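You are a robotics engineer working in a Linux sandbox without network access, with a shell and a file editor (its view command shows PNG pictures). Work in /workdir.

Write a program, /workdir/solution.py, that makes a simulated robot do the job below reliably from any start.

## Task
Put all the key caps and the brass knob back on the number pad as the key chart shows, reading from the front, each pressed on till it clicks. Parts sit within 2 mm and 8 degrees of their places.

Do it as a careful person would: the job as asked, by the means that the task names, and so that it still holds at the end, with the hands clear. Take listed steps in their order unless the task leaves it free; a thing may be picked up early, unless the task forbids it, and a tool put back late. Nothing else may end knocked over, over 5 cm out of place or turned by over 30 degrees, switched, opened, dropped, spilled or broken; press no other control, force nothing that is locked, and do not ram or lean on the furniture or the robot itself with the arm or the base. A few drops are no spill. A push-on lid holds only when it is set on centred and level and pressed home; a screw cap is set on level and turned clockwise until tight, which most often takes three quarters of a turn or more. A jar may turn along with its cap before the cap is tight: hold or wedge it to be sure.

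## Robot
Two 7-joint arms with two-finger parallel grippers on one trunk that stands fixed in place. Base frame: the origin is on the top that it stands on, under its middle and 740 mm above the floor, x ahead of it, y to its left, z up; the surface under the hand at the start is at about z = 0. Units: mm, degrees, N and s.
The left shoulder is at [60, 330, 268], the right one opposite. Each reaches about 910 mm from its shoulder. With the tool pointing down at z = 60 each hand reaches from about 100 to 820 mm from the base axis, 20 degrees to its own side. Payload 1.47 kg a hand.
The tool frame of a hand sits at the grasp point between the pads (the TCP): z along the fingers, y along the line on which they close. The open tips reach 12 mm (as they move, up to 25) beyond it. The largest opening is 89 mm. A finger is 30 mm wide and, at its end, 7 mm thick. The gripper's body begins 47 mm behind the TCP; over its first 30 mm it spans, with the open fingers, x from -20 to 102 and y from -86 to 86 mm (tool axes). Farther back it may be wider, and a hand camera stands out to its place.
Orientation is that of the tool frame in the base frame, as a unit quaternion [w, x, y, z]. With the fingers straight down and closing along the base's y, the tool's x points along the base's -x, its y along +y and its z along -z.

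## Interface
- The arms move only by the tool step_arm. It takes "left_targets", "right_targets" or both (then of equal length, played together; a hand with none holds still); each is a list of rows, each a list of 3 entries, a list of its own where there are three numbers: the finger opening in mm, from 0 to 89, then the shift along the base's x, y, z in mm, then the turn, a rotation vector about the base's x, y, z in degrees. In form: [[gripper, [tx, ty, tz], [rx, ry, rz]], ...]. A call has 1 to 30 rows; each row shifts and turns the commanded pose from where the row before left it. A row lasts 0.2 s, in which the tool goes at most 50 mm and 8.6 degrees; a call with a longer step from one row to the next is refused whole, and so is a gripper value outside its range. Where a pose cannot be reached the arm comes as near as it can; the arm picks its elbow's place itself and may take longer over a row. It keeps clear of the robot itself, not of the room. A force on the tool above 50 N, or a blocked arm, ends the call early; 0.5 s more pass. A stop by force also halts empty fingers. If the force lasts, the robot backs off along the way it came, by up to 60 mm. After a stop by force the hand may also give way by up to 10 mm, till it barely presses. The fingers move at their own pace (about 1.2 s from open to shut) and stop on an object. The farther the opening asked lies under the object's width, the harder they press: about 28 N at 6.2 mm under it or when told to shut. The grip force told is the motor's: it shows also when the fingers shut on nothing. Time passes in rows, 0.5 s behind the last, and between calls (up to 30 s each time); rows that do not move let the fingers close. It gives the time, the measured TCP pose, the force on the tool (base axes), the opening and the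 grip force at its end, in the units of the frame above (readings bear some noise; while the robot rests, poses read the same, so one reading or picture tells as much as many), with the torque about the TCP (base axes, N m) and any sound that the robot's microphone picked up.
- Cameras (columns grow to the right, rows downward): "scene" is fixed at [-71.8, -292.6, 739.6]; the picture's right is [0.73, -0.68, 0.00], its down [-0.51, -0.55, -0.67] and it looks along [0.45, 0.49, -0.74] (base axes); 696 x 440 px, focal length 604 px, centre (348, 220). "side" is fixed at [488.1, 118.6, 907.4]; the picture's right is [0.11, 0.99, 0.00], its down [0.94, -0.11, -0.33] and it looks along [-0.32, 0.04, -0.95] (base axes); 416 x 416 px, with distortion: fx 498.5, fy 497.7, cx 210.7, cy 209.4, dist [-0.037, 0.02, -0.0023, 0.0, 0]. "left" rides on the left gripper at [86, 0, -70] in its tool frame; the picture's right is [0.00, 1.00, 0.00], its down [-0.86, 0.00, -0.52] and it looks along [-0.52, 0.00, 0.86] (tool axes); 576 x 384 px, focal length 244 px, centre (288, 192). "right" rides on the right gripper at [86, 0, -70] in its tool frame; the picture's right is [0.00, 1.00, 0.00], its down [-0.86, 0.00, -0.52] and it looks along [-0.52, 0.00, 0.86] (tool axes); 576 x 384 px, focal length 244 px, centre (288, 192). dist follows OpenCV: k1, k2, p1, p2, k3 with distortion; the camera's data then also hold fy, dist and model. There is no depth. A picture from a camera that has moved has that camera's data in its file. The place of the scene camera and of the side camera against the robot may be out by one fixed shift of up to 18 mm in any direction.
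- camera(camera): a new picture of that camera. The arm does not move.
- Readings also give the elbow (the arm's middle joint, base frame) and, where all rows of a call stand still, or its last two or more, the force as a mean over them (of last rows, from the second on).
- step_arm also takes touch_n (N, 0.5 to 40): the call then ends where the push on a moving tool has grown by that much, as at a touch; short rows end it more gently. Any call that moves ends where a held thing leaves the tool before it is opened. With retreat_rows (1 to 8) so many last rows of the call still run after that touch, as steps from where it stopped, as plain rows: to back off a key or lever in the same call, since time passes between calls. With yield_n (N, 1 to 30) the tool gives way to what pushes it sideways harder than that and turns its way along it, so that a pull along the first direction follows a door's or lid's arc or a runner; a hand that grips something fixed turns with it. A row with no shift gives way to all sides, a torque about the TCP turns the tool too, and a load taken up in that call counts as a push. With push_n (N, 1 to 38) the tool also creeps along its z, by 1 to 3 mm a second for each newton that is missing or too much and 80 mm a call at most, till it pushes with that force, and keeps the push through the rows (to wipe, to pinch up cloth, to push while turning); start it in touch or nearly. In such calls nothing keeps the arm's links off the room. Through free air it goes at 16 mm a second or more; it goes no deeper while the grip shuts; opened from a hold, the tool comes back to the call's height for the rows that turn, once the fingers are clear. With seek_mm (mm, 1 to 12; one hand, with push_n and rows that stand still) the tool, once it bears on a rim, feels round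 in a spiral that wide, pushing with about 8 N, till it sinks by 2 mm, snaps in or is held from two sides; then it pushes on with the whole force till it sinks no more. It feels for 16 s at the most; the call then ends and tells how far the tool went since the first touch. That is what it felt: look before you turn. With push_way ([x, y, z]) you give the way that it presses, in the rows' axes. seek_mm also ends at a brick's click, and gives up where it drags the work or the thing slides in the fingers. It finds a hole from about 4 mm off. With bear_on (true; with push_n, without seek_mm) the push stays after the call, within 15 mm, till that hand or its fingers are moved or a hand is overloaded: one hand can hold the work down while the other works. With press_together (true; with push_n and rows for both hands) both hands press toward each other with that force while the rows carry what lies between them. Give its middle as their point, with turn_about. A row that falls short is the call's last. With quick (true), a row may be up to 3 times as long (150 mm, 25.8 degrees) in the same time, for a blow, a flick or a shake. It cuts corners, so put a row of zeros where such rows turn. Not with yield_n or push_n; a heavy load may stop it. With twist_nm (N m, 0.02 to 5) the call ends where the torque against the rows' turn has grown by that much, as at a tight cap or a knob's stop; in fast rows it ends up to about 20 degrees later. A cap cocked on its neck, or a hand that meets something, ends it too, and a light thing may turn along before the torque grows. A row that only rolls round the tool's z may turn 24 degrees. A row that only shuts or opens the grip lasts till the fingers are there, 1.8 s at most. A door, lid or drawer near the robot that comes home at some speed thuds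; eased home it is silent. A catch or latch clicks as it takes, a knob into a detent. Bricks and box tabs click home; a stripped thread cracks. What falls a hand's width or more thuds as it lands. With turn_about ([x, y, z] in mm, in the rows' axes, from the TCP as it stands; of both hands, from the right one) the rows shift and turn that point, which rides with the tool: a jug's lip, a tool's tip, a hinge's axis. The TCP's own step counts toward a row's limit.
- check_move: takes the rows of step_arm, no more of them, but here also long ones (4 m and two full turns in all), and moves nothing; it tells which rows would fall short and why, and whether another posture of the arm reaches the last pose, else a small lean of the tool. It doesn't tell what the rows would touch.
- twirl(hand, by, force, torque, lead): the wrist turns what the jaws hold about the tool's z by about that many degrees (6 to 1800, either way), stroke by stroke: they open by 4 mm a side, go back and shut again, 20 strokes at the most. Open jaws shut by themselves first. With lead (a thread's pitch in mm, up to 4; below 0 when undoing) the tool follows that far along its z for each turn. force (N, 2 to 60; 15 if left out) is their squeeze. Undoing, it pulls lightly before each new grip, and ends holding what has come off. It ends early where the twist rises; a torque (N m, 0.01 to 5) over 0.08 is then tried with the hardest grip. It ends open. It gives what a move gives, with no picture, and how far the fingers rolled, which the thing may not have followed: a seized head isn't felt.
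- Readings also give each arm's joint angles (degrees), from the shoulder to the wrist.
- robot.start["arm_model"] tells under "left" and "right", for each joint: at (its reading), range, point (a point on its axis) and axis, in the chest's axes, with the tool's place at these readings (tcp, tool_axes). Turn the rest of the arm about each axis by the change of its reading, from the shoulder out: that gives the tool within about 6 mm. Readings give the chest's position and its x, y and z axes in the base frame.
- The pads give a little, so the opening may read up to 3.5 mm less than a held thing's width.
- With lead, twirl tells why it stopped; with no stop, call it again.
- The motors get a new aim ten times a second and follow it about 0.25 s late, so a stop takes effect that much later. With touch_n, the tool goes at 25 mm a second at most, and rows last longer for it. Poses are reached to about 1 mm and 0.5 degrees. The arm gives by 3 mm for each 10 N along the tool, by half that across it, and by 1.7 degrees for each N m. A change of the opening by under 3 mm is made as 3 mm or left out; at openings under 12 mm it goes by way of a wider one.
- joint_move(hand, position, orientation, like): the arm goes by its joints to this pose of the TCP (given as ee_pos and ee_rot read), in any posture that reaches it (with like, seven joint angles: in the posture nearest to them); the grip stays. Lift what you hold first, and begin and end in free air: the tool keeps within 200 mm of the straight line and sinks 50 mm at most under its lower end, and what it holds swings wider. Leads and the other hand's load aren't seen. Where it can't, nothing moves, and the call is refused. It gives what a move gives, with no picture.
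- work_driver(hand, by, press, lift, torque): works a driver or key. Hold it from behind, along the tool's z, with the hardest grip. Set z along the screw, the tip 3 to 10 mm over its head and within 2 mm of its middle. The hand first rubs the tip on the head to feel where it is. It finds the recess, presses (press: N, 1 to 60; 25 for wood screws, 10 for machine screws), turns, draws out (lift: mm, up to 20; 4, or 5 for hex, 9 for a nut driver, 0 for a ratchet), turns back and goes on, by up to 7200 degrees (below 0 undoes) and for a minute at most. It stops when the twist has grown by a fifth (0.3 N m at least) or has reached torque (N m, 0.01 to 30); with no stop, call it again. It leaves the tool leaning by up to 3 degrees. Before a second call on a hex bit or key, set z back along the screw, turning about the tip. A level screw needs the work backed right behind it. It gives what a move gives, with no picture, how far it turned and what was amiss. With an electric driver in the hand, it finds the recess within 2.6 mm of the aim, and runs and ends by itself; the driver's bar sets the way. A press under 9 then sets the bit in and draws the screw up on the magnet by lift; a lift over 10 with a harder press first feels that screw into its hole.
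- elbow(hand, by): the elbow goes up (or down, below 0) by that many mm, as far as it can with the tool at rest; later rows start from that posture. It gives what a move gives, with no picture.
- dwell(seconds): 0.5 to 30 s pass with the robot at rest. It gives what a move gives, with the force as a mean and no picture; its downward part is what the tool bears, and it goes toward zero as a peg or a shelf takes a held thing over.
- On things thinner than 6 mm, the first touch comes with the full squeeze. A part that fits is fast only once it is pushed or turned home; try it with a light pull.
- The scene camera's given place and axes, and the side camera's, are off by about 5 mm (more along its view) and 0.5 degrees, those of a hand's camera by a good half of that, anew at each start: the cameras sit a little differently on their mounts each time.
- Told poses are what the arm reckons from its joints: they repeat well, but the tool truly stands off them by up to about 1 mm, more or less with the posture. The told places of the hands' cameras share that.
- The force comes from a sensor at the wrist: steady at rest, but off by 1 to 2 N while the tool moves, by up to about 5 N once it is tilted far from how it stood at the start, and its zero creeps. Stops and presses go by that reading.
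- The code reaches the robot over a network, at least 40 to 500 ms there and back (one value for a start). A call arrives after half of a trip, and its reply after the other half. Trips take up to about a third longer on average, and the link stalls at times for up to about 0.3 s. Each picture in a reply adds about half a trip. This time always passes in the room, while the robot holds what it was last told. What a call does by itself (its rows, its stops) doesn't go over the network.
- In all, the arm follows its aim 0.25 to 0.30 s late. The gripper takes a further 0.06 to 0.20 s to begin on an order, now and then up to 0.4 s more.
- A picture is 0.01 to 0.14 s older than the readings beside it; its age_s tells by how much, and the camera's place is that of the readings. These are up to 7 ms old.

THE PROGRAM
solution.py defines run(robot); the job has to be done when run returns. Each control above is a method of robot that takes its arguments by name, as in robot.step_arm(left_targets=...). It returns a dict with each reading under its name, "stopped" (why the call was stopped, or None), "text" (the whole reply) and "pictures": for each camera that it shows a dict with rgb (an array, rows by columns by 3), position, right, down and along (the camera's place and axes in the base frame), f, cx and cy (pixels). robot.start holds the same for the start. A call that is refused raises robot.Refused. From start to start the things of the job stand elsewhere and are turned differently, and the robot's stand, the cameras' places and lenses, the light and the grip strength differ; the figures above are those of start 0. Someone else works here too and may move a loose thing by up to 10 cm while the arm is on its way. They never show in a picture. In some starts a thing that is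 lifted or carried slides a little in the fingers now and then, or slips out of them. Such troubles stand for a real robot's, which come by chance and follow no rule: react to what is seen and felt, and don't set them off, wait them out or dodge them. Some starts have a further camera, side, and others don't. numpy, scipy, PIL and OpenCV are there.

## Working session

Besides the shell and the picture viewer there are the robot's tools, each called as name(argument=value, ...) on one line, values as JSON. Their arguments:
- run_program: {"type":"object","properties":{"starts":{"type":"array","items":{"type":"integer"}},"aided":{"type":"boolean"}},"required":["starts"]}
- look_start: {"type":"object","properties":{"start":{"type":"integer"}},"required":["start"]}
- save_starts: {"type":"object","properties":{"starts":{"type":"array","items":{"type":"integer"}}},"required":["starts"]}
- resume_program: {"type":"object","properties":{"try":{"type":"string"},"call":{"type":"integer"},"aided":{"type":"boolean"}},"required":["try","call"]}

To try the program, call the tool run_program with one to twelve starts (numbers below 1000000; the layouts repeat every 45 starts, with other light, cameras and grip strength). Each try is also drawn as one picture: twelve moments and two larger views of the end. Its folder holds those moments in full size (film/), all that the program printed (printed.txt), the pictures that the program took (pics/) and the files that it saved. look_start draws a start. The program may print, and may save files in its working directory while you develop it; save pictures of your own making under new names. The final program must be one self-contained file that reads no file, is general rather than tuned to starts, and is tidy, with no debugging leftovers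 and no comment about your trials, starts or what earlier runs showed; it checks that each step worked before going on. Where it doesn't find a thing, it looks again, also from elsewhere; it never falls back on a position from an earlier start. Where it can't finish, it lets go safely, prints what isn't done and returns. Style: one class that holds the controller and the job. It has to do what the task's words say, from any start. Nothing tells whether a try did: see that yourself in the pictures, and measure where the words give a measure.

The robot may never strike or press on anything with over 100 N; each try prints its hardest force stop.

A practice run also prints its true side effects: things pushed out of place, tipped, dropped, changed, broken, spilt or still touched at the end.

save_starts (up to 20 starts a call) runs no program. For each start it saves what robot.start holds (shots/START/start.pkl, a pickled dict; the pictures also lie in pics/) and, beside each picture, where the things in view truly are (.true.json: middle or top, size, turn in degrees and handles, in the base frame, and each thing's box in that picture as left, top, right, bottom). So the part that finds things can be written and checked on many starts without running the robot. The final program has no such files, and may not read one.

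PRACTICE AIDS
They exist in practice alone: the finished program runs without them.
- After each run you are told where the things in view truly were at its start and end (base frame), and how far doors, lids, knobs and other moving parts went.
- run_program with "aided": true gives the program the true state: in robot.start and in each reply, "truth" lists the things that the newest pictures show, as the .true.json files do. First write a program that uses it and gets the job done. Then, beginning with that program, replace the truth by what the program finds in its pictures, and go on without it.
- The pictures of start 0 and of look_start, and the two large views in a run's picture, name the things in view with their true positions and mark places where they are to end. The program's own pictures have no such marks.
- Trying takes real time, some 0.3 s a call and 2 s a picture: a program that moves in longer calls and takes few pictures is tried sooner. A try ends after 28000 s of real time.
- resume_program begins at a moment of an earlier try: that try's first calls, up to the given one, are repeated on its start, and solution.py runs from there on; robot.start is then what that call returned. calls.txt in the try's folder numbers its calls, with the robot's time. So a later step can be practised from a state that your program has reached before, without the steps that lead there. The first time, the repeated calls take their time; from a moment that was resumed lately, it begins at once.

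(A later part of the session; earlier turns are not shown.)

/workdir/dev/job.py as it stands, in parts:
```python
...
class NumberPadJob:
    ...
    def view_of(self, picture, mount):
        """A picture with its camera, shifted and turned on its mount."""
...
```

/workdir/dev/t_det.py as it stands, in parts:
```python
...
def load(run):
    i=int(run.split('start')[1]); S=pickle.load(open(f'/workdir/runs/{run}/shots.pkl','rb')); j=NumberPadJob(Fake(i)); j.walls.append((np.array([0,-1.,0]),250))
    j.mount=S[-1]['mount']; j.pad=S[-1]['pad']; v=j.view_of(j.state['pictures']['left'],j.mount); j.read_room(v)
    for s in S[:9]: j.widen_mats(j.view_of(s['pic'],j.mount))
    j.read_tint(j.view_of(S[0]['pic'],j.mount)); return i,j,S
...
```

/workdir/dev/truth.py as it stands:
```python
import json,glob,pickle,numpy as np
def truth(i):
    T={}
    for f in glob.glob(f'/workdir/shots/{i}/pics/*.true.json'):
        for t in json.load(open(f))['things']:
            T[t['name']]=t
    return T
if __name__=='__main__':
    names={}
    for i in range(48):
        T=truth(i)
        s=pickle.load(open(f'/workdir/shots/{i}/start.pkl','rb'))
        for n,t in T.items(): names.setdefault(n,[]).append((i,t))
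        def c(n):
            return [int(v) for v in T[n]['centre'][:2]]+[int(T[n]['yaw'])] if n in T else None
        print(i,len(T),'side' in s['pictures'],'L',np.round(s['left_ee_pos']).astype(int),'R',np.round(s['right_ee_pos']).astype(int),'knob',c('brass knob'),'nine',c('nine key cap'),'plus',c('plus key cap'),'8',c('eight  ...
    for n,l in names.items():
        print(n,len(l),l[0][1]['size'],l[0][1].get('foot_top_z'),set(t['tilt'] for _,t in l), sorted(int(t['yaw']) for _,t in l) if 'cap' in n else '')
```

```bash
cd /workdir; sed -n 420,780p dev/job.py
```

```text
        self.aim, self.aim_rot = position, rotation
        if self.state["stopped"]:
            self.aim, self.aim_rot = self.position, self.rotation
            raise Setback("the arm was stopped on its way")

    def rise(self, height=TRAVEL_Z):
        if self.position[2] < height - 8:
            self.slide(np.r_[self.aim[:2], height])

    def travel(self, position, rotation, posture):
        """Goes through free air to a tool pose in the given posture."""
        if posture is None:
            raise Setback("there is no room for the arm")
        self.rise()
        stages = [self.joints]
        for via in self.route(posture):
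            length = np.linalg.norm(np.diff(self.forward(np.linspace(stages[-1], via, 20))[0], axis=0), axis=1).sum()
            stages.extend(np.linspace(stages[-1], via, 2 + int(length // HOP) * self.holds_something())[1:])
        for stage in stages[1:-1]:
            self.swing_to(stage)
        self.swing_to(posture, position, rotation)

    def park_right_arm(self):
        here = np.array(self.state["right_ee_pos"])
        lift = np.array([0, 0, max(0.0, 340 - here[2])])
        across = np.r_[np.array([340, -340]) - here[:2], 0]
        opening = self.state["right_opening"]
        rows = [[opening, (lift / 3).tolist(), [0, 0, 0]]] * 3 + [[opening, (across / 15).tolist(), [0, 0, 0]]] * 15
        self.state = self.robot.step_arm(right_targets=rows)
        self.walls.append((np.array([0.0, -1.0, 0.0]), -self.state["right_ee_pos"][1] - 90))

    # ---------------------------------------------------------------- pictures

    def view_of(self, picture, mount):
        """A picture with its camera, shifted and turned on its mount."""
        axes = np.array([picture["right"], picture["down"], picture["along"]])
        rgb = picture["rgb"] / self.tint
        return {"rgb": rgb, "grey": rgb.mean(2), "f": picture["f"],
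                "centre": np.array([picture["cx"], picture["cy"]]),
                "position": picture["position"] + mount[:3] @ axes,
                "axes": Rotation.from_rotvec(mount[3:], degrees=True).as_matrix() @ axes}

    def snapshot(self):
        return self.robot.camera(camera="left")["pictures"]["left"]

    def look(self):
        return self.view_of(self.snapshot(), self.mount)

    def face(self, spot, yaws=range(0, 360, 45), heights=(TRAVEL_Z, 150.0, 210.0)):
        """Brings the empty hand's camera over a spot on the desk. Tells whether there was room for that."""
        for height in heights:
            options = []
            for yaw in yaws:
                position = np.r_[spot + 28 * heading(yaw), height]
                cost, posture = self.plan(facing(yaw), position)
                options.append((cost, position, facing(yaw), posture))
            cost, *pose = min(options, key=lambda option: option[0])
            if cost < 3:
                self.travel(*pose)
                if self.opening:
                    self.slide(opening=0, rest=2)
                return True
        return False

    # ---------------------------------------------------------------- the room

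    def mat_outlines(self, view):
        """The green mats' outlines on the desk."""
        red, green, blue = cv2.split(cv2.GaussianBlur(view["rgb"], (0, 0), 1))
        teal = (green > 1.22 * red + 3) & (blue > red + 0.25 * (green - red)) & (green > blue)
        teal = cv2.morphologyEx(teal.astype(np.uint8), cv2.MORPH_OPEN, np.ones((3, 3)))
        outlines = []
        for contour in cv2.findContours(teal, cv2.RETR_EXTERNAL, cv2.CHAIN_APPROX_NONE)[0]:
            hull = cv2.convexHull(unproject(view, contour[:, 0] + 0.5, MAT_TOP)[:, :2].astype(np.float32))[:, 0]
            if len(contour) > 40 and 3000 < cv2.contourArea(hull) < 36000:
                outlines.append(hull)
        return outlines

    def edge_beyond(self, view, points, yaw, overhang, reach):
        """The nearest long straight edge on the desk beyond the points: its normal and its offset."""
        image = np.log(cv2.GaussianBlur(view["rgb"], (0, 0), 0.8) + 8)
        edges = []
        for angle in yaw + np.arange(-20, 21):
            normal, along = heading(angle), heading(angle + 90)
            offsets = (points @ normal).max() + np.arange(0, reach, 2.0)
            span = np.linspace((points @ along).min() - overhang, (points @ along).max() + overhang, 80)
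            grid = offsets[:, None, None] * normal + span[:, None] * along
            strip = sample(view, image, np.dstack([grid, np.zeros(grid.shape[:2])]))
            steps = strip[4:] - strip[:-4]
            visible = np.isfinite(steps[..., 0]).sum(1) > 20
            contrast = np.zeros(len(steps))
            contrast[visible] = np.linalg.norm(np.nanmedian(steps[visible], 1), axis=1)
            peaks = np.nonzero((contrast[1:-1] >= contrast[:-2]) & (contrast[1:-1] > contrast[2:]))[0] + 1
            edges += [(contrast[i], 2 * i, normal, offsets[i + 2]) for i in peaks if contrast[i] > 0.15]
        if not edges:
            return heading(yaw), (points @ heading(yaw)).max() + 25
        clear = min(0.45, 0.5 * max(edge[0] for edge in edges))
        nearest = min(edge[1] for edge in edges if edge[0] > clear)
        return max((edge for edge in edges if edge[1] < nearest + 16), key=lambda edge: edge[0])[2:]

    def read_room(self, view):
        """Finds the two mats, the wall beside them and the key chart that leans behind them."""
        mats = sorted(self.mat_outlines(view), key=lambda outline: -outline[:, 1].mean())
        if len(mats) < 2:
            raise Setback("the mats are not in view")
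        self.mats = mats[:2]
        wall, wall_offset = self.edge_beyond(view, mats[0], 90, 40, 200)
        ahead = np.degrees(np.arctan2(wall[1], wall[0])) - 90
        chart, chart_offset = self.edge_beyond(view, np.vstack(self.mats), ahead, -30, 150)
        self.ahead = ahead
        self.walls[1:] = [(np.r_[wall, 0], wall_offset - 10), (np.r_[0.866 * chart, -0.5], 0.866 * (chart_offset - 5))]

    def widen_mats(self, view):
        """Adds what the view shows of the mats to their outlines."""
        for outline in self.mat_outlines(view):
            for index, mat in enumerate(self.mats):
                joined = cv2.convexHull(np.vstack([mat, outline]))[:, 0]
                if cv2.contourArea(joined) < 36000 and cv2.intersectConvexConvex(mat, outline)[0] > 500:
                    self.mats[index] = joined

    def read_tint(self, view):
        """Takes the light's colour from the grey desk around the mats."""
        rims = []
        for mat in self.mats:
            corners = cv2.boxPoints(cv2.minAreaRect(mat))
            rim = np.linspace(corners, np.roll(corners, 1, 0), 25).reshape(-1, 2)
            rims.append(rim + 0.12 * (rim - corners.mean(0)))
        rims = np.array(rims)
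        colours = sample(view, view["rgb"], np.dstack([rims, np.zeros(rims.shape[:2])])).reshape(-1, 3)
        colours = colours[colours.mean(1) > 30]
        self.tint *= np.median(colours / colours.mean(1, keepdims=True), 0)

    # ---------------------------------------------------------------- finding the parts

    def read_legends(self):
        ink = np.frombuffer(zlib.decompress(base64.b64decode(LEGENDS)), np.uint8).reshape(-1, 35) / np.float32(7)
        ends = np.cumsum([80 if name == "plus" else 35 for name in CHART])
        self.legends = dict(zip(CHART, np.split(ink, ends[:-1])))

    def pattern(self, name, scale, blur, margin):
        """How a cap's top looks from above, with so many mm around it."""
        key = name, scale, blur, margin
        if key not in self.patterns:
            face, ink, around = {"enter": (1, 0.6, 0.75)}.get(name, (0.3, 1, 0.3) if name in DARK_CAPS else (1, 0.15, 0.65))
            image = np.full((440, 440), around, np.float32)
            width, height = (round(5 * mm) for mm in TOPS[name])
            image[220 - height:220 + height, 220 - width:220 + width] = face
            legend = cv2.resize(self.legends[name], None, fx=4, fy=4, interpolation=cv2.INTER_CUBIC)
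            image[220 - len(legend) // 2:220 + len(legend) // 2, 150:290] += legend * (ink - face)
            image = cv2.GaussianBlur(image, (0, 0), 10 * blur)
            size = [round((mm + 2 * margin) * scale) for mm in TOPS[name]]
            shrink = np.c_[np.eye(2), np.zeros(2)] * scale / 10
            shrink[:, 2] = (np.array(size) - 1) / 2 - 219.5 * scale / 10
            self.patterns[key] = cv2.warpAffine(image, shrink, size)
        return self.patterns[key]

    def match(self, view, image, pattern, scale, centre, yaw, reach, compare=correlate):
        """The best place for a pattern within reach of centre: its likeness and the place."""
        size = (np.array(pattern.shape[::-1]) + 2 * round(reach * scale)) / scale
        scores = compare(top_view(view, image, centre, yaw, size, scale), pattern)
        row, column = np.unravel_index(scores.argmax(), scores.shape)
        right, down = np.array([summit(scores[row], column), summit(scores[:, column], row)]) - round(reach * scale)
        return scores.max(), centre + np.r_[right * heading(yaw) - down * heading(yaw + 90), 0] / scale

    def fit_cap(self, view, name, centre, yaw, reach=2.0, play=9):
        """Lays a cap's legend on the picture near a guess: likeness, middle of the top, yaw."""
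        blur = max((0.25, 0.55, 0.9), key=lambda blur: self.match(
            view, view["grey"], self.pattern(name, 4, blur, -0.9), 4, centre, yaw, reach)[0])
        if play:
            rim = self.pattern(name, 4, blur, 0.8 if name in ("enter", "dot", "zero") else -0.4)
            scores = [self.match(view, view["grey"], rim, 4, centre, yaw + by, reach)[0] for by in range(-play, play + 1, 3)]
            yaw = yaw - play + 3 * summit(scores, int(np.argmax(scores)))
        if name == "enter":
            return (*self.fit_shaded(view, name, centre, yaw, reach), yaw)
        return (*self.match(view, view["grey"], self.pattern(name, 4, blur, -0.9), 4, centre, yaw, reach), yaw)

    def fit_shaded(self, view, name, centre, yaw, reach):
        """Lays a cap's legend on a shaded part of the picture: likeness, middle of the top."""
        patterns = [self.pattern(name, 4, blur, -0.9) for blur in (0.25, 0.55, 0.9)]
        if name in ("zero", "enter"):
            row, column = np.array(patterns[0].shape) // 2 - 26
            patterns = [pattern[row:row + 52, column:column + 52] for pattern in patterns]
        fits = (self.match(view, view["grey"], pattern, 4, centre, yaw, reach, correlate_shaded) for pattern in patterns)
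        return max(fits, key=lambda fit: fit[0])

    def fit_knob(self, view, centre, reach):
        """Lays the far rim of the knob's top on the picture near a guess: likeness, middle of the top, yaw."""
        away = centre[:2] - view["position"][:2]
        yaw = np.degrees(np.arctan2(away[1], away[0]))
        red, green, blue = cv2.split(view["rgb"])
        brass = np.clip(np.minimum(red, 1.4 * green) - 1.25 * blue, 0, None) / (view["grey"] + 60)
        rows, columns = np.mgrid[-49.5:50, -9.5:50] / 4
        rim = 1 / (1 + np.exp((np.hypot(rows, columns) - TOPS[KNOB][0] / 2) / 0.35))
        ahead = np.r_[5 * heading(yaw), -KNOB_CHAMFER]
        score, place = self.match(view, brass, rim.astype(np.float32), 4, centre + ahead, yaw, reach)
        return score, place - ahead, 0.0

    def looks_like(self, view, name, centre, yaw):
        patch = top_view(view, view["rgb"], centre, yaw, np.subtract(TOPS[name], 3), 1)
        return has_colour(np.median(patch, (0, 1), keepdims=True), name).all()

    def legend_guesses(self, view, centre, size):
        """Rough places and turns of whatever resembles a legend in a square around centre."""
        scale, guesses = 1.5, []
        rgb = cv2.GaussianBlur(view["rgb"], (0, 0), 0.6)
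        for yaw in range(0, 90, 10):
            plan = top_view(view, rgb, centre, yaw, (size, size), scale)
            colours, plan = cv2.blur(plan, (15, 15)), plan.mean(2)
            for name in set(CHART) - {"enter"}:
                likely = has_colour(colours, name)
                for quarter in range(4):
                    pattern = np.rot90(self.pattern(name, scale, 0.7, 1.2 if name == "dot" else 0), quarter)
                    scores, (top, left) = correlate(plan, pattern), np.array(pattern.shape) // 2
                    scores *= likely[top:top + scores.shape[0], left:left + scores.shape[1]]
                    _, score, _, corner = cv2.minMaxLoc(scores)
                    right, down = (corner + np.array(pattern.shape[::-1]) / 2 - len(plan) / 2) / scale
                    place = centre + np.r_[right * heading(yaw) - down * heading(yaw + 90), 0]
                    guesses.append((score, name, place, yaw + 90 * quarter))
        kept = []
        for score, name, place, yaw in sorted(guesses, key=lambda guess: -guess[0]):
            near = [guess for guess in kept if np.linalg.norm(guess[1] - place) < 6]
            known = any(other == name and abs(wrap(yaw - angle)) < 25 for other, _, angle in near)
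            if score > 0.55 and len(near) < 6 and not known:
                kept.append((name, place, yaw))
        return kept

    def blobs(self, view, name, centre, size):
        """Middles and long axes of the things of a part's colour and about its size in a square around centre."""
        plan = top_view(view, cv2.GaussianBlur(view["rgb"], (0, 0), 0.7), centre, 0, (size, size), 2)
        mask = has_colour(plan, name).astype(np.uint8)
        blobs = []
        for contour in cv2.findContours(cv2.morphologyEx(mask, cv2.MORPH_OPEN, np.ones((7, 7))),
                                        cv2.RETR_EXTERNAL, cv2.CHAIN_APPROX_SIMPLE)[0]:
            moments = cv2.moments(contour)
            if 0.45 < moments["m00"] / 4 / np.prod(TOPS[name]) < 3:
                right, down = (np.array([moments["m10"], moments["m01"]]) / moments["m00"] + 0.5 - len(mask) / 2) / 2
                axis = -np.degrees(np.arctan2(2 * moments["mu11"], moments["mu20"] - moments["mu02"])) / 2
                blobs.append((centre + (right, -down, 0), axis))
        return blobs

    def parts_in(self, view, spot, size):
        """The upright parts in a square around a spot on the desk, by name: likeness, middle of the top, yaw."""
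        centre = np.r_[spot, CAP_TOP]
        fits = [(*self.fit_cap(view, name, place, yaw), name) for name, place, yaw in self.legend_guesses(view, centre, size)]
        for place, axis in self.blobs(view, "enter", centre - 6.3 * UP, size):
            fits += [(*self.fit_cap(view, "enter", place + 6.3 * UP, axis + side, 2.8, 15), "enter") for side in (-90, 90)]
        for place, _ in self.blobs(view, KNOB, np.r_[spot, KNOB_TOP], size):
            fits.append((*self.fit_knob(view, place, 7), KNOB))
        parts = {}
        for score, place, yaw, name in sorted(fits, key=lambda fit: -fit[0]):
            clear = in_sight(view, place, 22)
            taken = any(np.linalg.norm(place - other) < 14 for _, other, _ in parts.values())
            if score > LIKENESS[name] and clear and not taken and name not in parts and self.looks_like(view, name, place, yaw):
                parts[name] = score, place, yaw
        return parts

    # ---------------------------------------------------------------- the pad

    def red_spots(self, view):
        """Pixel centres of the switches' red stems."""
        red, green, blue = cv2.split(cv2.GaussianBlur(view["rgb"], (0, 0), 0.6))
        redness = red - np.maximum(green, blue)
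        mask = (redness > 12) & (green < 0.62 * red) & (green - blue < 0.3 * redness)
        count, labels, boxes, _ = cv2.connectedComponentsWithStats(mask.astype(np.uint8))
        spots = []
        for label, (x, y, width, height, area) in enumerate(boxes):
            if 5 < area < 500 and x > 2 and y > 2:
                patch = redness[y - 2:y + height + 2, x - 2:x + width + 2]
                weights = np.clip((patch / np.percentile(redness[labels == label], 90) - 0.25) / 0.3, 0, 1)
                moments = cv2.moments(weights)
                spots.append(np.array([moments["m10"], moments["m01"]]) / moments["m00"] + (x - 1.5, y - 1.5))
        return np.reshape(spots, (-1, 2))

    def on_pad(self, places, height, pad=None):
        """Room coordinates of places on the pad, which is given as x, y, rise and yaw."""
        pad = self.pad if pad is None else pad
        places = np.array(places, float)
        points = np.concatenate([places, np.broadcast_to(height, places.shape[:-1])[..., None]], -1)
        return points @ turn("z", pad[3]).T + pad[:3]

    def match_stems(self, view):
        """The pad's pose from the pattern of its bare stems, or None."""
        spots = unproject(view, self.red_spots(view), STEM_MIDDLE)[:, :2]
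        seats = np.array(list(SEATS.values()))
        best, pose = 11, None
        for yaw in self.ahead + np.arange(-45, 46, 2) if len(spots) else []:
            origins = spots[:, None] - seats @ turn("z", yaw)[:2, :2].T
            origins = origins.reshape(-1, 2)
            votes = np.maximum(0, 1 - np.sum((origins[:, None] - origins) ** 2, 2) / 36).sum(1)
            if votes.max() > best:
                best, pose = votes.max(), np.r_[origins[votes.argmax()], 0, yaw]
        return pose

    def find_pad(self):
        middle = np.mean([outline.mean(0) for outline in self.mats], 0)
        for offset in [(0, 0), (50, 0), (-50, 0), (0, 50), (0, -50)]:
            if self.face(middle + offset):
                self.pad = self.match_stems(self.look())
                if self.pad is not None:
                    return
        raise Setback("the number pad was not found")

    def calibrate(self):
        """Finds how the camera sits on the hand, from a touch on a stem and views of the stems."""
        seats = np.array(list(SEATS.values()))
        middle = self.on_pad(SEATS["five"], STEM_TOP)
        sights, rises = [], []
        for yaw in self.pad[3] + np.array([0, 90, 180, 270]):
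            high, low = np.r_[middle[:2], 150], np.r_[middle[:2] + 25 * heading(yaw), 72]
            cost, posture = self.plan(facing(yaw), high, low, middle + 24 * UP)
            if cost > 3:
                continue
            self.travel(high, facing(yaw), posture)
            pictures = [self.snapshot()]
            self.slide(low)
            pictures.append(self.snapshot())
            self.approach(middle + 30 * UP)
            rises.append(self.feel_down(12) - tip_reach(0) - STEM_TOP)
            self.rise()
            for picture in pictures:
                view = self.view_of(picture, self.mount)
                spots, pad = self.red_spots(view), self.match_stems(view)
                if pad is not None:
                    stems = self.on_pad(seats, STEM_MIDDLE, pad)
                    gaps = np.linalg.norm(unproject(view, spots, STEM_MIDDLE)[:, None] - stems, axis=2)
                    near = gaps.min(1) < 6
                    sights.append((picture, spots[near], seats[gaps.argmin(1)[near]]))
        if len(rises) < 2 or len(sights) < 3:
            raise Setback("the pad could not be measured")
        rise = np.median(rises)

        def misfit(guess):
            pad = np.r_[guess[6:8], rise, guess[8]]
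            return np.concatenate([(project(self.view_of(picture, guess[:6]), self.on_pad(places, STEM_MIDDLE, pad)) - spots).ravel()
                                   for picture, spots, places in sights] + [guess[:3] / 5, guess[3:6] * 2])

        fit = least_squares(misfit, np.r_[self.mount, self.pad[[0, 1, 3]]], loss="soft_l1", f_scale=0.5)
        self.mount, self.pad = fit.x[:6], np.r_[fit.x[6:8], rise, fit.x[8]]
        self.read_room(self.view_of(self.robot.start["pictures"]["left"], self.mount))
        for picture, _, _ in sights:
            self.widen_mats(self.view_of(picture, self.mount))
        self.read_tint(self.view_of(sights[0][0], self.mount))
        print("calib", np.round(fit.x, 2), np.round(rises, 2), np.sqrt(np.mean(fit.fun ** 2)).round(2), [len(s[1]) for s in sights])

    def measure_pad(self, view):
        """The pad's pose as this picture shows it, from the bare stems and the seated caps' legends."""
        sights = []
        spots = self.red_spots(view)
        for name, seat in SEATS.items():
            height = SEATED_TOP if name in self.seated else STEM_MIDDLE
            expected = self.on_pad(seat, height)
            column, row = project(view, expected)
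            if not 22 < row < 185:
                continue
            if name in self.seated:
                score, place, _ = self.fit_cap(view, name, expected, self.pad[3] - 90, 3.0, 0)
                if score > LIKENESS[name]:
                    sights.append((seat, height, project(view, place), 1.0))
            elif len(spots):
                gaps = np.linalg.norm(unproject(view, spots, expected[2]) - expected, axis=1)
                shaded = any(np.linalg.norm(SEATS[other] - seat) < 31 for other in self.seated)
```

```bash
cd /workdir; sed -n 780,1100p dev/job.py; cat dev/harness.py dev/driver.py dev/ed.py dev/lint.py
```

```text
                shaded = any(np.linalg.norm(SEATS[other] - seat) < 31 for other in self.seated)
                if gaps.min() < 4:
                    sights.append((seat, height, spots[gaps.argmin()], 0.5 if shaded else 1.0))
        if len(sights) < 6:
            raise Setback("the pad is not seen where it was")
        seats, heights, pixels, weights = (np.array(part) for part in zip(*sights))

        def misfit(pad):
            misses = (project(view, self.on_pad(seats, heights, pad)) - pixels) * weights[:, None]
            return np.r_[misses.ravel(), (pad[2] - self.pad[2]) * 0.5]

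        fit = least_squares(misfit, self.pad, loss="soft_l1", f_scale=0.4)
        print("   pad", len(sights), np.round(fit.x - self.pad, 2), np.sqrt(np.mean(fit.fun ** 2)).round(2))
        return fit.x

    # ---------------------------------------------------------------- searching

    def note_parts(self, view, spot, size):
        """Takes note of the loose parts that the picture shows around a spot."""
        found = self.parts_in(view, spot, size)
        for name, (score, place, yaw) in found.items():
            on_pad = (np.abs((place - self.pad[:3]) @ turn("z", self.pad[3]))[:2] < (80, 55)).all()
            if name in self.seated or on_pad:
                continue
            rivals = [other for other, (_, there, _) in self.loose.items() if np.linalg.norm(there - place) < 14]
            if size < 100 or all(self.loose[other][0] < score for other in rivals + [name] if other in self.loose):
                for other in rivals:
                    del self.loose[other]
                self.loose[name] = score, place, yaw
        return found

    def search(self, names, near=None):
        """Looks over the mats till the named parts are seen; given a spot, around it first and beyond the mats last."""
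        grid = self.pad[:2] + np.mgrid[-240:241:12, -380:381:12].reshape(2, -1).T
        points = np.c_[grid, np.full(len(grid), CAP_TOP)]
        inside = np.array([max(cv2.pointPolygonTest(mat, tuple(point), True) for mat in self.mats) for point in grid])
        worth = 1.0 * (inside > -12)
        if near is not None:
            worth += 0.05 * (inside > -115) + 4.0 * (np.linalg.norm(grid - near[:2], axis=1) < 110)
        for normal, offset in self.walls:
            worth[points @ normal > offset + 5] = 0
        worth[np.linalg.norm(grid - self.pivots[0, :2], axis=1) < 75] = 0
        nearness = np.maximum(0, 1 - np.sum((grid[:, None] - grid) ** 2, 2) / 90 ** 2)
        for _ in range(30):
            if worth.max() == 0 or all(name in self.loose for name in names):
                return
            spot = grid[(nearness @ worth).argmax()]
            away = np.linalg.norm(grid - spot, axis=1)
            shown = away < 0
            if self.face(spot):
                view = self.look()
                self.note_parts(view, spot, 250)
                shown = in_sight(view, points, 36) & (away < 110)
            worth[shown if worth[shown].any() else away < 90] = 0

    # ---------------------------------------------------------------- choosing a grip

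    def height_of(self, name):
        return KNOB_HEIGHT if name == KNOB else CAP_HEIGHT

    def seat_of(self, name):
        return SHAFT if name == KNOB else SEATS[name]

    def top_in_grip(self, name, turned):
        """The top's length along the fingers' width, and its width between them."""
        return TOPS[name][::-1] if turned % 180 else TOPS[name]

    def fingers_are_free(self, name, grip):
        """Whether the open fingers stand clear of the other loose parts."""
        _, place, yaw = self.loose[name]
        yaw, width = yaw + grip.turn, self.top_in_grip(name, grip.turn)[1]
        middle = place[:2] + grip.offset * heading(yaw)
        fingers = [(tuple(middle + side * (width / 2 + 7) * heading(yaw + 90)), (33, 12), yaw) for side in (-1, 1)]
        for other, (_, there, angle) in self.loose.items():
            top = tuple(there[:2]), tuple(np.add(TOPS[other], 1)), angle
            if other != name and any(cv2.rotatedRectangleIntersection(finger, top)[0] for finger in fingers):
                return False
        return True

    def pick_stops(self, place, yaw, grip):
        """The tool's orientation over a part's top, and where it goes: to arrive, to look, and down at the top."""
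        rotation = facing(yaw + grip.turn, grip.lean)
        return rotation, *(place - rotation @ (grip.offset, 0, away) for away in (90, 70, 17))

    def pad_stops(self, name, yaw):
        """The tool's orientation at the pad, and where it goes: to arrive, to look, and down at the seat."""
        outlook = self.pad[:2] + 35 * heading(yaw)
        return facing(yaw), np.r_[outlook, TRAVEL_Z], np.r_[outlook, 80], self.on_pad(self.seat_of(name), 55)

    def choose_grip(self, name, direct):
        """The easiest grip to set the part on with, or else just to move it with; None if all are cramped."""
        _, place, yaw = self.loose[name]
        best, choice = 4.0 if direct else np.inf, None
        for turned in range(0, 360, 30 if name == KNOB else 90):
            slack = max(0, self.top_in_grip(name, turned)[1] - 16) / 2
            for lean in (0,) if direct else (0, -10, 10, -20, 20, 30):
                offsets = -np.sign(lean) * np.array([7, 11]) if lean else (0, -5, 5) if direct else (0, -5, 5, -12, 12)
                grips = (Grip(turned, offset, lean, None) for offset in offsets)
                grip = next((grip for grip in grips if self.fingers_are_free(name, grip)), None)
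                if grip is None:
                    continue
                cost, posture = self.plan(*self.pick_stops(place, yaw, grip), slack=slack)
                cost += abs(grip.offset) / 16 + abs(lean) / 40 + slack / 20 + self.failures[name, turned, lean]
                for seat_yaw in self.pad[3] + np.array([0, 180] if name == KNOB else [turned - 90]):
                    total = cost
                    if direct and cost < best:
                        total += self.plan(*self.pad_stops(name, seat_yaw), slack=slack, after=posture)[0]
                    if total < best:
                        best, choice = total, grip._replace(seat_yaw=seat_yaw if direct else None)
        print(name, "grip", choice and choice[:3], round(best, 2))
        return choice

    # ---------------------------------------------------------------- handling a part

    def holds_something(self):
        return self.state["left_opening"] > self.opening + 3 and self.state["left_grasp_force"] > 5

    def check_hold(self, name, grip):
        if not self.holds_something() or abs(self.state["left_opening"] - self.top_in_grip(name, grip.turn)[1] - 1.5) > 3:
            raise Setback("it is not in the fingers as it should be")

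    def grasp(self, name, grip):
        """Looks at the part again, feels for its top and grips it. Gives where the top is, in the tool's axes."""
        _, expected, expected_yaw = self.loose.pop(name)
        length, width = self.top_in_grip(name, grip.turn)
        rotation, above, outlook, low = self.pick_stops(expected, expected_yaw, grip)
        self.travel(above, rotation, self.plan(rotation, above, outlook, low)[1])
        self.slide(outlook, opening=0)
        view = self.look()
        self.note_parts(view, expected[:2], 70)
        if name not in self.loose:
            raise Setback("it is no longer where it was seen")
        _, place, yaw = self.loose[name]
        if np.linalg.norm(place - expected) > 8 or abs(wrap(yaw - expected_yaw)) > 15 or not self.fingers_are_free(name, grip):
            raise Setback("it does not lie as it was seen")
        del self.loose[name]
        rotation = facing(yaw + grip.turn, grip.lean)
        slope, overhang = np.radians(abs(grip.lean)), 15 - abs(grip.offset)
        edge = min(length / 2 * np.tan(slope), overhang * np.sin(slope))
        touch = place - rotation @ (grip.offset, 0, tip_reach(0)) + edge * UP
        self.approach(touch + 3.5 * UP, rotation)
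        top = place[2] + self.feel_down(10.5) - touch[2]
        place = unproject(view, project(view, place[None]), top)[0]
        level = place - rotation @ (grip.offset, 0, tip_reach(width))
        self.slide(np.r_[level[:2], self.aim[2] + 4.5])
        self.slide(opening=width + 10, rest=1)
        self.sink_to(level[2] - min(self.height_of(name) - 5, self.height_of(name) - 2.2 - overhang * np.sin(slope)))
        self.slide(opening=width - 6, rest=2)
        print("   top", round(top, 2), "depth", round(level[2] - self.position[2], 2), "opening", self.state["left_opening"], np.round((place - self.position) @ self.rotation, 1))
        self.check_hold(name, grip)
        return (place - self.position) @ self.rotation

    def sight_held(self, view, name, grip, held):
        """Where the middle of the held part's top shows, in the tool's axes, if it is as deep in the fingers as before."""
        axes = self.rotation @ DOWN
        local = dict(view, position=(view["position"] - self.position - self.rotation @ held) @ axes, axes=view["axes"] @ axes)
        if name == KNOB:
            score, shift, _ = self.fit_knob(local, np.zeros(3), 7)
        else:
            score, shift = self.fit_shaded(local, name, np.zeros(3), -grip.turn, 7)
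        print("   held", round(score, 2), np.round(DOWN @ shift, 1)[:2])
        if score < LIKENESS[name] - 0.17 or abs(shift[1]) > 3:
            raise Setback("it has shifted in the fingers")
        return held + DOWN @ shift

    def follow_held(self, view, name, grip, held):
        """Where the held part is now. If it shows well away from where it was, it has slid along the fingers."""
        seen = self.sight_held(view, name, grip, held)
        camera = (view["position"] - self.position) @ self.rotation
        slid = camera + (seen - camera) * (held[0] - camera[0]) / (seen[0] - camera[0])
        return slid if slid[2] - held[2] > 0.9 else seen

    def has_neighbour(self, name):
        """Whether a seated cap stands so near the part's seat that the fingers come to rest on it."""
        gaps = (np.abs(self.seat_of(name) - self.seat_of(other)) - np.add(TOPS[name], TOPS[other])[::-1] / 2
                for other in self.seated)
        return any(gap.max() < 7 for gap in gaps)

    def lower_onto_stem(self, name, grip, held, pad):
        """Lowers the held part till its stem is felt in the socket or, where the fingers cannot follow, till it is over it."""
        perch = self.on_pad(self.seat_of(name), (SHAFT_TOP if name == KNOB else STEM_TOP) + self.height_of(name), pad)
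        hemmed_in = name != KNOB and self.has_neighbour(name)
        force, enough = (6.0, 2.6) if name == KNOB else (2.2, 1.4)
        for shift in [(0, 0)] * 4 if hemmed_in else FEELERS:
            landing = perch + self.rotation @ (np.r_[shift, 0] - held)
            hover = max(landing[2], hemmed_in * (SEATED_TOP + tip_reach(self.state["left_opening"]))) + 2.5
            self.slide(np.r_[landing[:2], self.aim[2]])
            self.slide(np.r_[landing[:2], hover + 2.5], touch_n=4)
            self.feel_down(15, force)
            print("   sunk", np.round(self.position + self.rotation @ held - perch, 1), round(self.position[2], 1))
            if (self.position + self.rotation @ held - perch)[2] < -enough:
                return
            held = self.follow_held(self.look(), name, grip, held)
            miss = self.position + self.rotation @ held - perch
            on_neighbours = hemmed_in and self.position[2] < hover - 0.9
            if miss[2] < -enough or on_neighbours and np.linalg.norm(miss[:2]) < 1.0:
                return
            self.slide(np.r_[self.aim[:2], self.position[2] + 6])
        raise Setback("it did not go onto its stem")

    def sits_on_pad(self, view, name, height):
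        """Whether the picture shows the part level over its seat, reading from the front."""
        expected = self.on_pad(self.seat_of(name), height)
        if name == KNOB:
            score, place, _ = self.fit_knob(view, expected, 5)
        else:
            score, place = self.fit_shaded(view, name, expected, self.pad[3] - 90, 5)
        print("   sits", name, round(score, 2), np.round((place - expected) @ turn("z", self.pad[3]), 1)[:2], 0 if name == KNOB else round(wrap(self.fit_cap(view, name, place, self.pad[3] - 90)[2] - self.pad[3] + 90), 1))
        return score > LIKENESS[name] - 0.12 and np.linalg.norm(place - expected) < 3

    def press_home(self, name, pad):
        """Presses on the part with the shut fingers, ever harder, till it clicks."""
        touch = self.on_pad(self.seat_of(name), RESTING_TOP + tip_reach(0), pad)
        self.slide(np.r_[touch[:2], self.aim[2]])
        self.slide(touch + 2.5 * UP, touch_n=5)
        for depth in (10, 13, 16, 19) if name == KNOB else (5, 8, 11, 14, 17):
            at_limit = self.slide(touch - depth * UP, step=0.45, touch_n=max(1, 39 - max(0, self.state["left_wrist_force"][2])))
            print("   press", depth, round(touch[2] - self.position[2], 2), self.clicks, self.state["left_wrist_force"][2])
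            if self.clicks:
                return
            if at_limit:
                break
        raise Setback("it did not click")

    def set_on(self, name, grip, held):
        """Carries the gripped part to the pad, leaves it on its stem and presses it home."""
        held = self.sight_held(self.look(), name, grip, held)
        rotation, above, outlook, low = self.pad_stops(name, grip.seat_yaw)
        self.travel(above, rotation, self.plan(rotation, above, outlook, low)[1])
        self.slide(outlook)
        self.check_hold(name, grip)
        view = self.look()
        pad = self.measure_pad(view)
        self.pad[[0, 1, 3]] = pad[[0, 1, 3]]
        pad[2] = self.pad[2]
        self.clicks = 0
        self.lower_onto_stem(name, grip, self.follow_held(view, name, grip, held), pad)
        self.slide(opening=self.state["left_opening"] + 6, rest=2)
        self.rise(76)
        self.slide(self.aim + np.r_[25 * heading(grip.seat_yaw), 0], opening=0, rest=2)
        if not self.sits_on_pad(self.look(), name, RESTING_TOP):
            raise Setback("it did not stay on its stem")
        self.press_home(name, pad)
        self.seated.add(name)

    def let_go(self):
        """Lowers the held part till it bears on something, and leaves it there."""
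        self.feel_down(self.aim[2] - 15)
        self.slide(opening=self.state["left_opening"] + 10, rest=2)
        self.rise()

    def put_down(self, name, grip):
        """Sets the held part down on a clear, easily reached spot of a mat, square to the pad."""
        spots = self.pad[:2] + np.mgrid[-96:97:12, -240:241:12].reshape(2, -1).T
        spots = spots[[max(cv2.pointPolygonTest(mat, tuple(spot), True) for mat in self.mats) > 24 for spot in spots]]
        room = np.min([np.linalg.norm(spots - place[:2], axis=1) for _, place, _ in self.loose.values()]
                      + [np.full(len(spots), 50)], 0)
        spots = spots[np.argsort(np.linalg.norm(spots - self.pad[:2] + (0, 20), axis=1) - 10 * room)]
        for spot in spots[:24:3]:
            place = np.r_[spot, MAT_TOP + self.height_of(name)]
            ways = [(yaw, self.pick_stops(place, yaw, grip)) for yaw in self.pad[3] + np.arange(0, 360, 90)]
            (cost, posture), yaw, (rotation, above, _, low) = min(
                ((self.plan(*stops), yaw, stops) for yaw, stops in ways), key=lambda way: way[0][0])
            if cost > 3:
                continue
            self.travel(above, rotation, posture)
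            if not self.slide(low + 9 * UP, touch_n=4):
                self.let_go()
                self.loose[name] = 0.0, place, 0.0 if name == KNOB else yaw
                return
        raise Setback("there is no clear spot to set it down")

    def refit(self, name, may_move_it):
        """One attempt at a part. Tells whether another is worth making now."""
        self.search([name], self.last_seen.get(name, self.pad))
        if name not in self.loose:
            print(f"{name}: not found")
            return False
        grip = self.choose_grip(name, direct=True) or may_move_it and self.choose_grip(name, direct=False)
        if not grip:
            return False
        self.last_seen[name] = self.loose[name][1]
        try:
            held = self.grasp(name, grip)
            if grip.seat_yaw is not None:
                self.set_on(name, grip, held)
        except Setback as setback:
            print(f"{name}: {setback}")
            self.failures[name, grip.turn, grip.lean] += 1
        try:
            if self.holds_something():
                self.put_down(name, grip)
        finally:
            self.last_seen[name] = self.position
            if self.holds_something():
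                self.let_go()
        return True

    # ---------------------------------------------------------------- the job

    def get_ready(self):
        self.park_right_arm()
        self.read_room(self.view_of(self.robot.start["pictures"]["left"], self.mount))
        self.find_pad()
        self.calibrate()
        self.search(ORDER)

    def refit_all(self):
        """Goes over the parts several times. Those that are hard to get at wait till the others are out of the way."""
        for lap in range(4):
            for name in ORDER:
                for _ in range(4):
                    try:
                        if name in self.seated or not self.refit(name, may_move_it=lap > 0):
                            break
                    except Setback as setback:
                        print(f"{name}: {setback}")
"""dev only: logs calls and keeps pictures"""
import numpy as np,pickle,time
np.set_printoptions(suppress=True,precision=2,linewidth=200)
KEEP='aim aim_rot opening mount walls mats pad tint loose seated last_seen ahead failures'.split()
class Spy:
    def __init__(s,robot,verbose=False):
        s.r=robot; s.start=robot.start; s.Refused=robot.Refused; s.shots=[]; s.last=robot.start; s.job=None; s.log=open('log.txt','w'); s.tag=''; s.n=0; s.minroom=99; s.states={}
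    def __getattr__(s,name):
        f=getattr(s.r,name)
        def call(**kw):
            if s.job: s.states[s.n]=pickle.dumps({k:v for k,v in s.job.__dict__.items() if k in KEEP})
            try: r=f(**kw)
            except s.Refused as e: print(s.n,'REFUSED',e,file=s.log); raise
            s.n+=1
            if s.n>1300 or s.last['t']>2000 or len(s.shots)>220: raise RuntimeError('watchdog')
            if name=='camera':
                j=s.job
                s.shots.append(dict(pic=r['pictures'][kw['camera']],truth=r.get('truth'),state={k:v for k,v in s.last.items() if k not in('pictures','truth','arm_model')},tag=s.tag or where(),seated=set(j.seated),mount=j.mount.copy(),pad=None if j.pad is None else j.pad.copy(),n=s.n))
                print(s.n,'PICTURE',len(s.shots)-1,s.shots[-1]['tag'],file=s.log); return r
            if 'left_ee_pos' in r:
                s.last=r; q=np.array(r['left_joint angles'])
                extra=[x.replace('the force on the tool changed by as much as was asked','touch').split('; the commanded')[0][:160] for x in r['text'].split('\n') if not x.startswith(('left_','right_','chest','t:','left joints','right joints'))]
                cl=np.array(s.job.clearances(q[None])).ravel().astype(int) if s.job and len(s.job.walls)>1 else [99]
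                s.minroom=min(s.minroom,cl[0])
                dq=int(np.abs(q-kw['like']).max()) if 'like' in kw else ''
                print(s.n,name[:5],'t',r['t'],r['left_ee_pos'],'F',r['left_wrist_force'],'op',r['left_opening'],r['left_grasp_force'],'q',q.astype(int),dq,'cl',cl,extra or '',file=s.log); s.log.flush()
                if 'leant' in r['text'] or 'blocked' in r['text']: print('!!',s.n,extra)
            return r
        return call
    def save(s):
        pickle.dump(s.shots,open('shots.pkl','wb')); pickle.dump(s.states,open('states.pkl','wb')); print('min room',s.minroom,'calls',s.n,'t',s.last['t'])

import sys
def where():
    f=sys._getframe(2)
    while f.f_code.co_name in('snapshot','look'): f=f.f_back
    return f.f_code.co_name+' '+str(f.f_locals.get('name',''))
def resume(robot,run,call):
    import job
    class F: start=pickle.load(open(f"/workdir/shots/{int(run.split('start')[1])%45}/start.pkl",'rb'))
    try: F.start=pickle.load(open(f'/workdir/runs/{run}/start.pkl','rb'))
    except OSError: pass
    j=job.NumberPadJob(F); j.__dict__.update(pickle.loads(pickle.load(open(f'/workdir/runs/{run}/states.pkl','rb'))[call]))
    spy=Spy(robot); spy.n=call; spy.job=j; j.robot=spy; j.state=robot.start; pickle.dump(F.start,open('start.pkl','wb')); return spy,j
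def quiet(spy):
    """job's indented prints go to the log only"""
    import job,builtins
    def p(*a,**k):
        builtins.print(*a,**k,file=spy.log)
        if a and not str(a[0]).startswith(' ') and 'grip' not in map(str,a[1:2]): builtins.print(f'[{spy.n}]',*a,**k)
    job.print=p
import sys,pickle
sys.path.insert(0,'/workdir/dev')
from job import *
from harness import Spy,quiet
def run(robot):
    spy=Spy(robot); j=spy.job=NumberPadJob(spy); quiet(spy); pickle.dump(robot.start,open('start.pkl','wb'))
    try:
        j.get_ready(); print('found',len(j.loose)); j.refit_all(); print('not done',[n for n in ORDER if n not in j.seated])
        j.face(j.pad[:2]); j.look()
    finally: spy.save()
class Ed:
    def __init__(e): e.s=open('/workdir/dev/job.py').read()
    def swap(e,a,b,new):
        i=e.s.index(a); k=e.s.index(b,i+1) if b else len(e.s); e.s=e.s[:i]+new+e.s[k:]
    def rep(e,a,b):
        assert e.s.count(a)==1,(e.s.count(a),a); e.s=e.s.replace(a,b)
    def save(e): compile(e.s,'job','exec'); open('/workdir/dev/job.py','w').write(e.s)
import ast,sys,builtins,symtable
f=sys.argv[1] if len(sys.argv)>1 else '/workdir/dev/job.py'; src=open(f).read(); t=ast.parse(src)
defs={n.name:n for c in t.body if isinstance(c,ast.ClassDef) for n in c.body if isinstance(n,ast.FunctionDef)}
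A=[n for n in ast.walk(t) if isinstance(n,ast.Attribute) and isinstance(n.value,ast.Name) and n.value.id=='self']
st={n.attr for n in A if isinstance(n.ctx,ast.Store)}; ld={n.attr for n in A if isinstance(n.ctx,ast.Load)}
print('undefined attrs',ld-st-set(defs),'unused',(st|set(defs))-ld-{'__init__'})
top=symtable.symtable(src,f,'exec'); G={s.get_name() for s in top.get_symbols() if s.is_assigned() or s.is_imported() or s.is_namespace()}; used=set()
def walk(s):
    for y in s.get_symbols():
        if y.is_referenced() and (y.is_global() or s is top): used.add(y.get_name())
    for c in s.get_children(): walk(c)
walk(top); print('undefined',used-G-set(dir(builtins)),'unused',G-used)
F={n.name:n for n in t.body if isinstance(n,ast.FunctionDef)}
for n in ast.walk(t):
    if isinstance(n,ast.Call) and not any(isinstance(a,ast.Starred) for a in n.args):
        d,o=(defs.get(n.func.attr),1) if isinstance(n.func,ast.Attribute) and getattr(n.func.value,'id','')=='self' else (F.get(getattr(n.func,'id','')),0)
        if d and not d.args.vararg:
            k=len(d.args.args)-o
            if len(n.args)>k or len(n.args)+len(n.keywords)<k-len(d.args.defaults): print('args',n.lineno,d.name)
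print('lines',src.count('\n'),'long',[i+1 for i,l in enumerate(src.split('\n')) if len(l)>125])
```

```bash
cd /workdir/dev; cat t_det.py; cat t_enter.py; cat show.py; cat brief.py; ls ../runs | tail -30
```

```text
import sys; sys.path.insert(0,'/workdir/dev')
from job import *
import pickle,time,re
from truth import truth
class Fake:
    def __init__(s,i): s.start=pickle.load(open(f'/workdir/shots/{i%45}/start.pkl','rb'))
def load(run):
    i=int(run.split('start')[1]); S=pickle.load(open(f'/workdir/runs/{run}/shots.pkl','rb')); j=NumberPadJob(Fake(i)); j.walls.append((np.array([0,-1.,0]),250))
    j.mount=S[-1]['mount']; j.pad=S[-1]['pad']; v=j.view_of(j.state['pictures']['left'],j.mount); j.read_room(v)
    for s in S[:9]: j.widen_mats(j.view_of(s['pic'],j.mount))
    j.read_tint(j.view_of(S[0]['pic'],j.mount)); return i,j,S
if __name__=='__main__':
  for run in sys.argv[1:]:
    i,j,S=load(run); T=truth(i%45); print(run,j.tint); good={}; bad=[]; t0=time.time(); n=0
    for k,s in enumerate(S):
        if s['tag']!='survey': continue
        v=j.view_of(s['pic'],j.mount); spot=unproject(v,np.array([[288,125.]]),16)[0,:2]; n+=1
        for name,(sc,p,yaw) in j.parts_in(v,spot,240).items():
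            t=T.get('brass knob' if name=='knob' else name+' key cap')
            ok=(np.linalg.norm(p[:2]-t['centre'][:2])<4 and(name=='knob' or abs(wrap(yaw-t['yaw']))<12)) if t else min(np.linalg.norm(p[:2]-t['centre'][:2]) for t in T.values())>15 and min(abs(cv2.pointPolygonTest(m,tuple(p[:2]),True)) if cv2.pointPolygonTest(m,tuple(p[:2]),False)<0 else 0 for m in j.mats)==0
            if ok: good.setdefault(name,[]).append('%d'%(sc*100)+('/%+d'%round(wrap(yaw-t['yaw'])) if t and name!='knob' else ''))
            else: bad.append((k,name,round(float(sc),2),p[:2].astype(int).tolist()))
    print(' ',{n:' '.join(good.get(n,[])) for n in TOPS}); print('  bad',[b for b in bad if b[2]>.6],round((time.time()-t0)/n,1),'s')
from t_det import *
import glob,os
tiles=[]; R=[]
for d in sorted(glob.glob('/workdir/runs/02[356]_*'))+sorted(glob.glob('/workdir/runs/011*')):
    run=os.path.basename(d)
    try: i,j,S=load(run)
    except Exception as e: print(run,e); continue
    T=truth(i%45)
    if 'enter key cap' not in T: continue
    c=np.r_[T['enter key cap']['centre'][:2],16]; yaw=T['enter key cap']['yaw']; n=0
    for k,s in enumerate(S):
        if 'enter' in s.get('seated',()) or s['tag'] in('set_on enter','run enter'): break
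        v=j.view_of(s['pic'],j.mount); col,row=project(v,c)
        if not(60<col<516 and 30<row<200): continue
        a=j.fit_cap(v,'enter',c,yaw,1.6,6); b=j.fit_cap(v,'enter',c,yaw+180,1.6,6)
        sa=j.fit_shaded(v,'enter',c,a[2],1.6); sb=j.fit_shaded(v,'enter',c,b[2],1.6)
        R.append((a[0],b[0],sa[0],sb[0],np.linalg.norm(c-v['position']),i,k,*(sa[1]-c)[:2]))
        t=top_view(v,v['grey'],c,yaw,(22,42),5); tiles.append(np.clip((t/np.median(t[60:150,30:80])-0.5)*360,0,255).astype(np.uint8))
R=np.array(R); np.set_printoptions(suppress=True,precision=2,linewidth=200); o=np.argsort(R[:,0]); print(len(R)); print(R[o[:14]]); print(np.percentile(R[:,:4],[0,5,25,50,95,100],axis=0)); print((R[:,0]-R[:,1]).min(),(R[:,2]-R[:,3]).min())
cv2.imwrite('/tmp/a.png',np.vstack([np.hstack([tiles[k] for k in o[:12]]),np.hstack([tiles[k] for k in o[-12:]])]))
import sys,pickle,cv2,numpy as np
run=sys.argv[1]; S=pickle.load(open(f'/workdir/runs/{run}/shots.pkl','rb'))
ks=[int(k) for k in sys.argv[2].split(',')]
x0,y0,x1,y1=[int(k) for k in sys.argv[3].split(',')] if len(sys.argv)>3 else (0,0,576,384)
z=float(sys.argv[4]) if len(sys.argv)>4 else 1; cols=int(sys.argv[5]) if len(sys.argv)>5 else 3
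T=[cv2.resize(S[k]['pic']['rgb'][y0:y1,x0:x1],None,fx=z,fy=z,interpolation=cv2.INTER_CUBIC) for k in ks]
for t,k in zip(T,ks): cv2.putText(t,f"{k} {S[k]['tag']}",(3,12),0,0.45,(255,255,0))
cols=min(cols,len(T))
while len(T)%cols: T.append(T[0]*0)
cv2.imwrite('/tmp/a.png',np.vstack([np.hstack(T[i:i+cols]) for i in range(0,len(T),cols)])[...,::-1])
import sys,re
out=[]
for l in open(f'/workdir/runs/{sys.argv[1]}/log.txt'):
    m=re.search(r'(\d+) (step_|joint|PICTURE|REFUSED)',l)
    if m: n=m.group(1); l=l[:m.start()]
    l=re.sub(r'np.\w+\(([^)]*)\)',r'\1',l)
    l=re.sub(r'\s+',' ',l.strip()).replace('[ ','[').replace(' ]',']').replace('. ',' ').replace('.]',']').replace(', ',',')
    if not l or l.startswith(('pad','press')) and len(sys.argv)<3: continue
    if ' grip ' in l: out.append(f'\n#{n}')
    l=re.sub(r'^top.* depth (\S+).*',r'd\1',l); l=re.sub(r'sits \w+','sits',l)
    out.append(l.replace('sunk ','s').replace('held ','h').replace(' grip','').replace('0.','.').replace(' [','['))
print(' '.join(out))
019_start30
020_start30
021_start30
022_start30
023_start3
023_start30
024_start3
025_start14
025_start2
025_start20
025_start35
025_start5
025_start7
026_start14
026_start46
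026_start5
026_start51
026_start53
026_start54
026_start55
026_start57
026_start60
026_start61
027_start35
027_start55
027_start57
028_start2
028_start35
028_start5
028_start57
```

```bash
cd /workdir/dev; cat > /tmp/e.py <<'E'
import sys; sys.path.insert(0,'/workdir/dev')
from t_det import *
np.set_printoptions(suppress=True,precision=2,linewidth=200)
i,j,S=load('028_start57')
for k in range(84,100):
    s=S[k]; v=j.view_of(s['pic'],j.mount)
    T=s['truth']
    e=[t for t in (T if isinstance(T,list) else T.get('things',T)) if 'enter' in str(t)]
    print(k,s['tag'],e)
E
python /tmp/e.py
```

```text
84 lower_onto_stem plus [{'name': 'enter key cap', 'centre': [232.0, 151.0, 10.0], 'size': [18.0, 37.0, 12.0], 'yaw': -87.0, 'tilt': 0, 'foot_top_z': [4.0, 16.0]}]
85 set_on plus [{'name': 'enter key cap', 'centre': [232.0, 151.0, 10.0], 'size': [18.0, 37.0, 12.0], 'yaw': -87.0, 'tilt': 0, 'foot_top_z': [4.0, 16.0]}]
86 grasp enter [{'name': 'enter key cap', 'centre': [272.0, 132.0, 10.0], 'size': [18.0, 37.0, 12.0], 'yaw': -94.0, 'tilt': 0, 'foot_top_z': [4.0, 16.0]}]
87 search  [{'name': 'enter key cap', 'centre': [317.0, 111.0, 10.0], 'size': [18.0, 37.0, 12.0], 'yaw': -96.0, 'tilt': 0, 'foot_top_z': [4.0, 16.0]}]
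88 grasp enter [{'name': 'enter key cap', 'centre': [317.0, 111.0, 10.0], 'size': [18.0, 37.0, 12.0], 'yaw': -96.0, 'tilt': 0, 'foot_top_z': [4.0, 16.0]}]
89 set_on enter [{'name': 'enter key cap', 'centre': [317.0, 111.0, 10.0], 'size': [18.0, 37.0, 12.0], 'yaw': -94.0, 'tilt': 0, 'foot_top_z': [4.0, 16.0]}]
90 set_on enter [{'name': 'enter key cap', 'centre': [246.0, 253.0, 53.0], 'size': [18.0, 37.0, 12.0], 'yaw': -87.0, 'tilt': 7, 'foot_top_z': [46.0, 60.0]}]
91 lower_onto_stem enter [{'name': 'enter key cap', 'centre': [253.0, 225.0, 35.0], 'size': [18.0, 37.0, 12.0], 'yaw': -87.0, 'tilt': 7, 'foot_top_z': [28.0, 42.0]}]
92 grasp enter [{'name': 'enter key cap', 'centre': [280.0, 147.0, 10.0], 'size': [18.0, 37.0, 12.0], 'yaw': -177.0, 'tilt': 0, 'foot_top_z': [4.0, 16.0]}]
93 search  [{'name': 'enter key cap', 'centre': [280.0, 147.0, 10.0], 'size': [18.0, 37.0, 12.0], 'yaw': -177.0, 'tilt': 0, 'foot_top_z': [4.0, 16.0]}]
94 grasp enter [{'name': 'enter key cap', 'centre': [280.0, 147.0, 10.0], 'size': [18.0, 37.0, 12.0], 'yaw': -177.0, 'tilt': 0, 'foot_top_z': [4.0, 16.0]}]
95 set_on enter [{'name': 'enter key cap', 'centre': [280.0, 147.0, 10.0], 'size': [18.0, 37.0, 12.0], 'yaw': -177.0, 'tilt': 0, 'foot_top_z': [4.0, 16.0]}]
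96 set_on enter [{'name': 'enter key cap', 'centre': [315.0, 257.0, 56.0], 'size': [18.0, 37.0, 12.0], 'yaw': -87.0, 'tilt': 0, 'foot_top_z': [50.0, 62.0]}]
97 lower_onto_stem enter [{'name': 'enter key cap', 'centre': [254.0, 225.0, 38.0], 'size': [18.0, 37.0, 12.0], 'yaw': -87.0, 'tilt': 0, 'foot_top_z': [32.0, 44.0]}]
98 set_on enter [{'name': 'enter key cap', 'centre': [253.0, 225.0, 32.0], 'size': [18.0, 37.0, 12.0], 'yaw': -88.0, 'tilt': 0, 'foot_top_z': [26.0, 38.0]}]
99 grasp knob [{'name': 'enter key cap', 'centre': [253.0, 225.0, 31.0], 'size': [18.0, 37.0, 12.0], 'yaw': -88.0, 'tilt': 0, 'foot_top_z': [25.0, 37.0]}]
```

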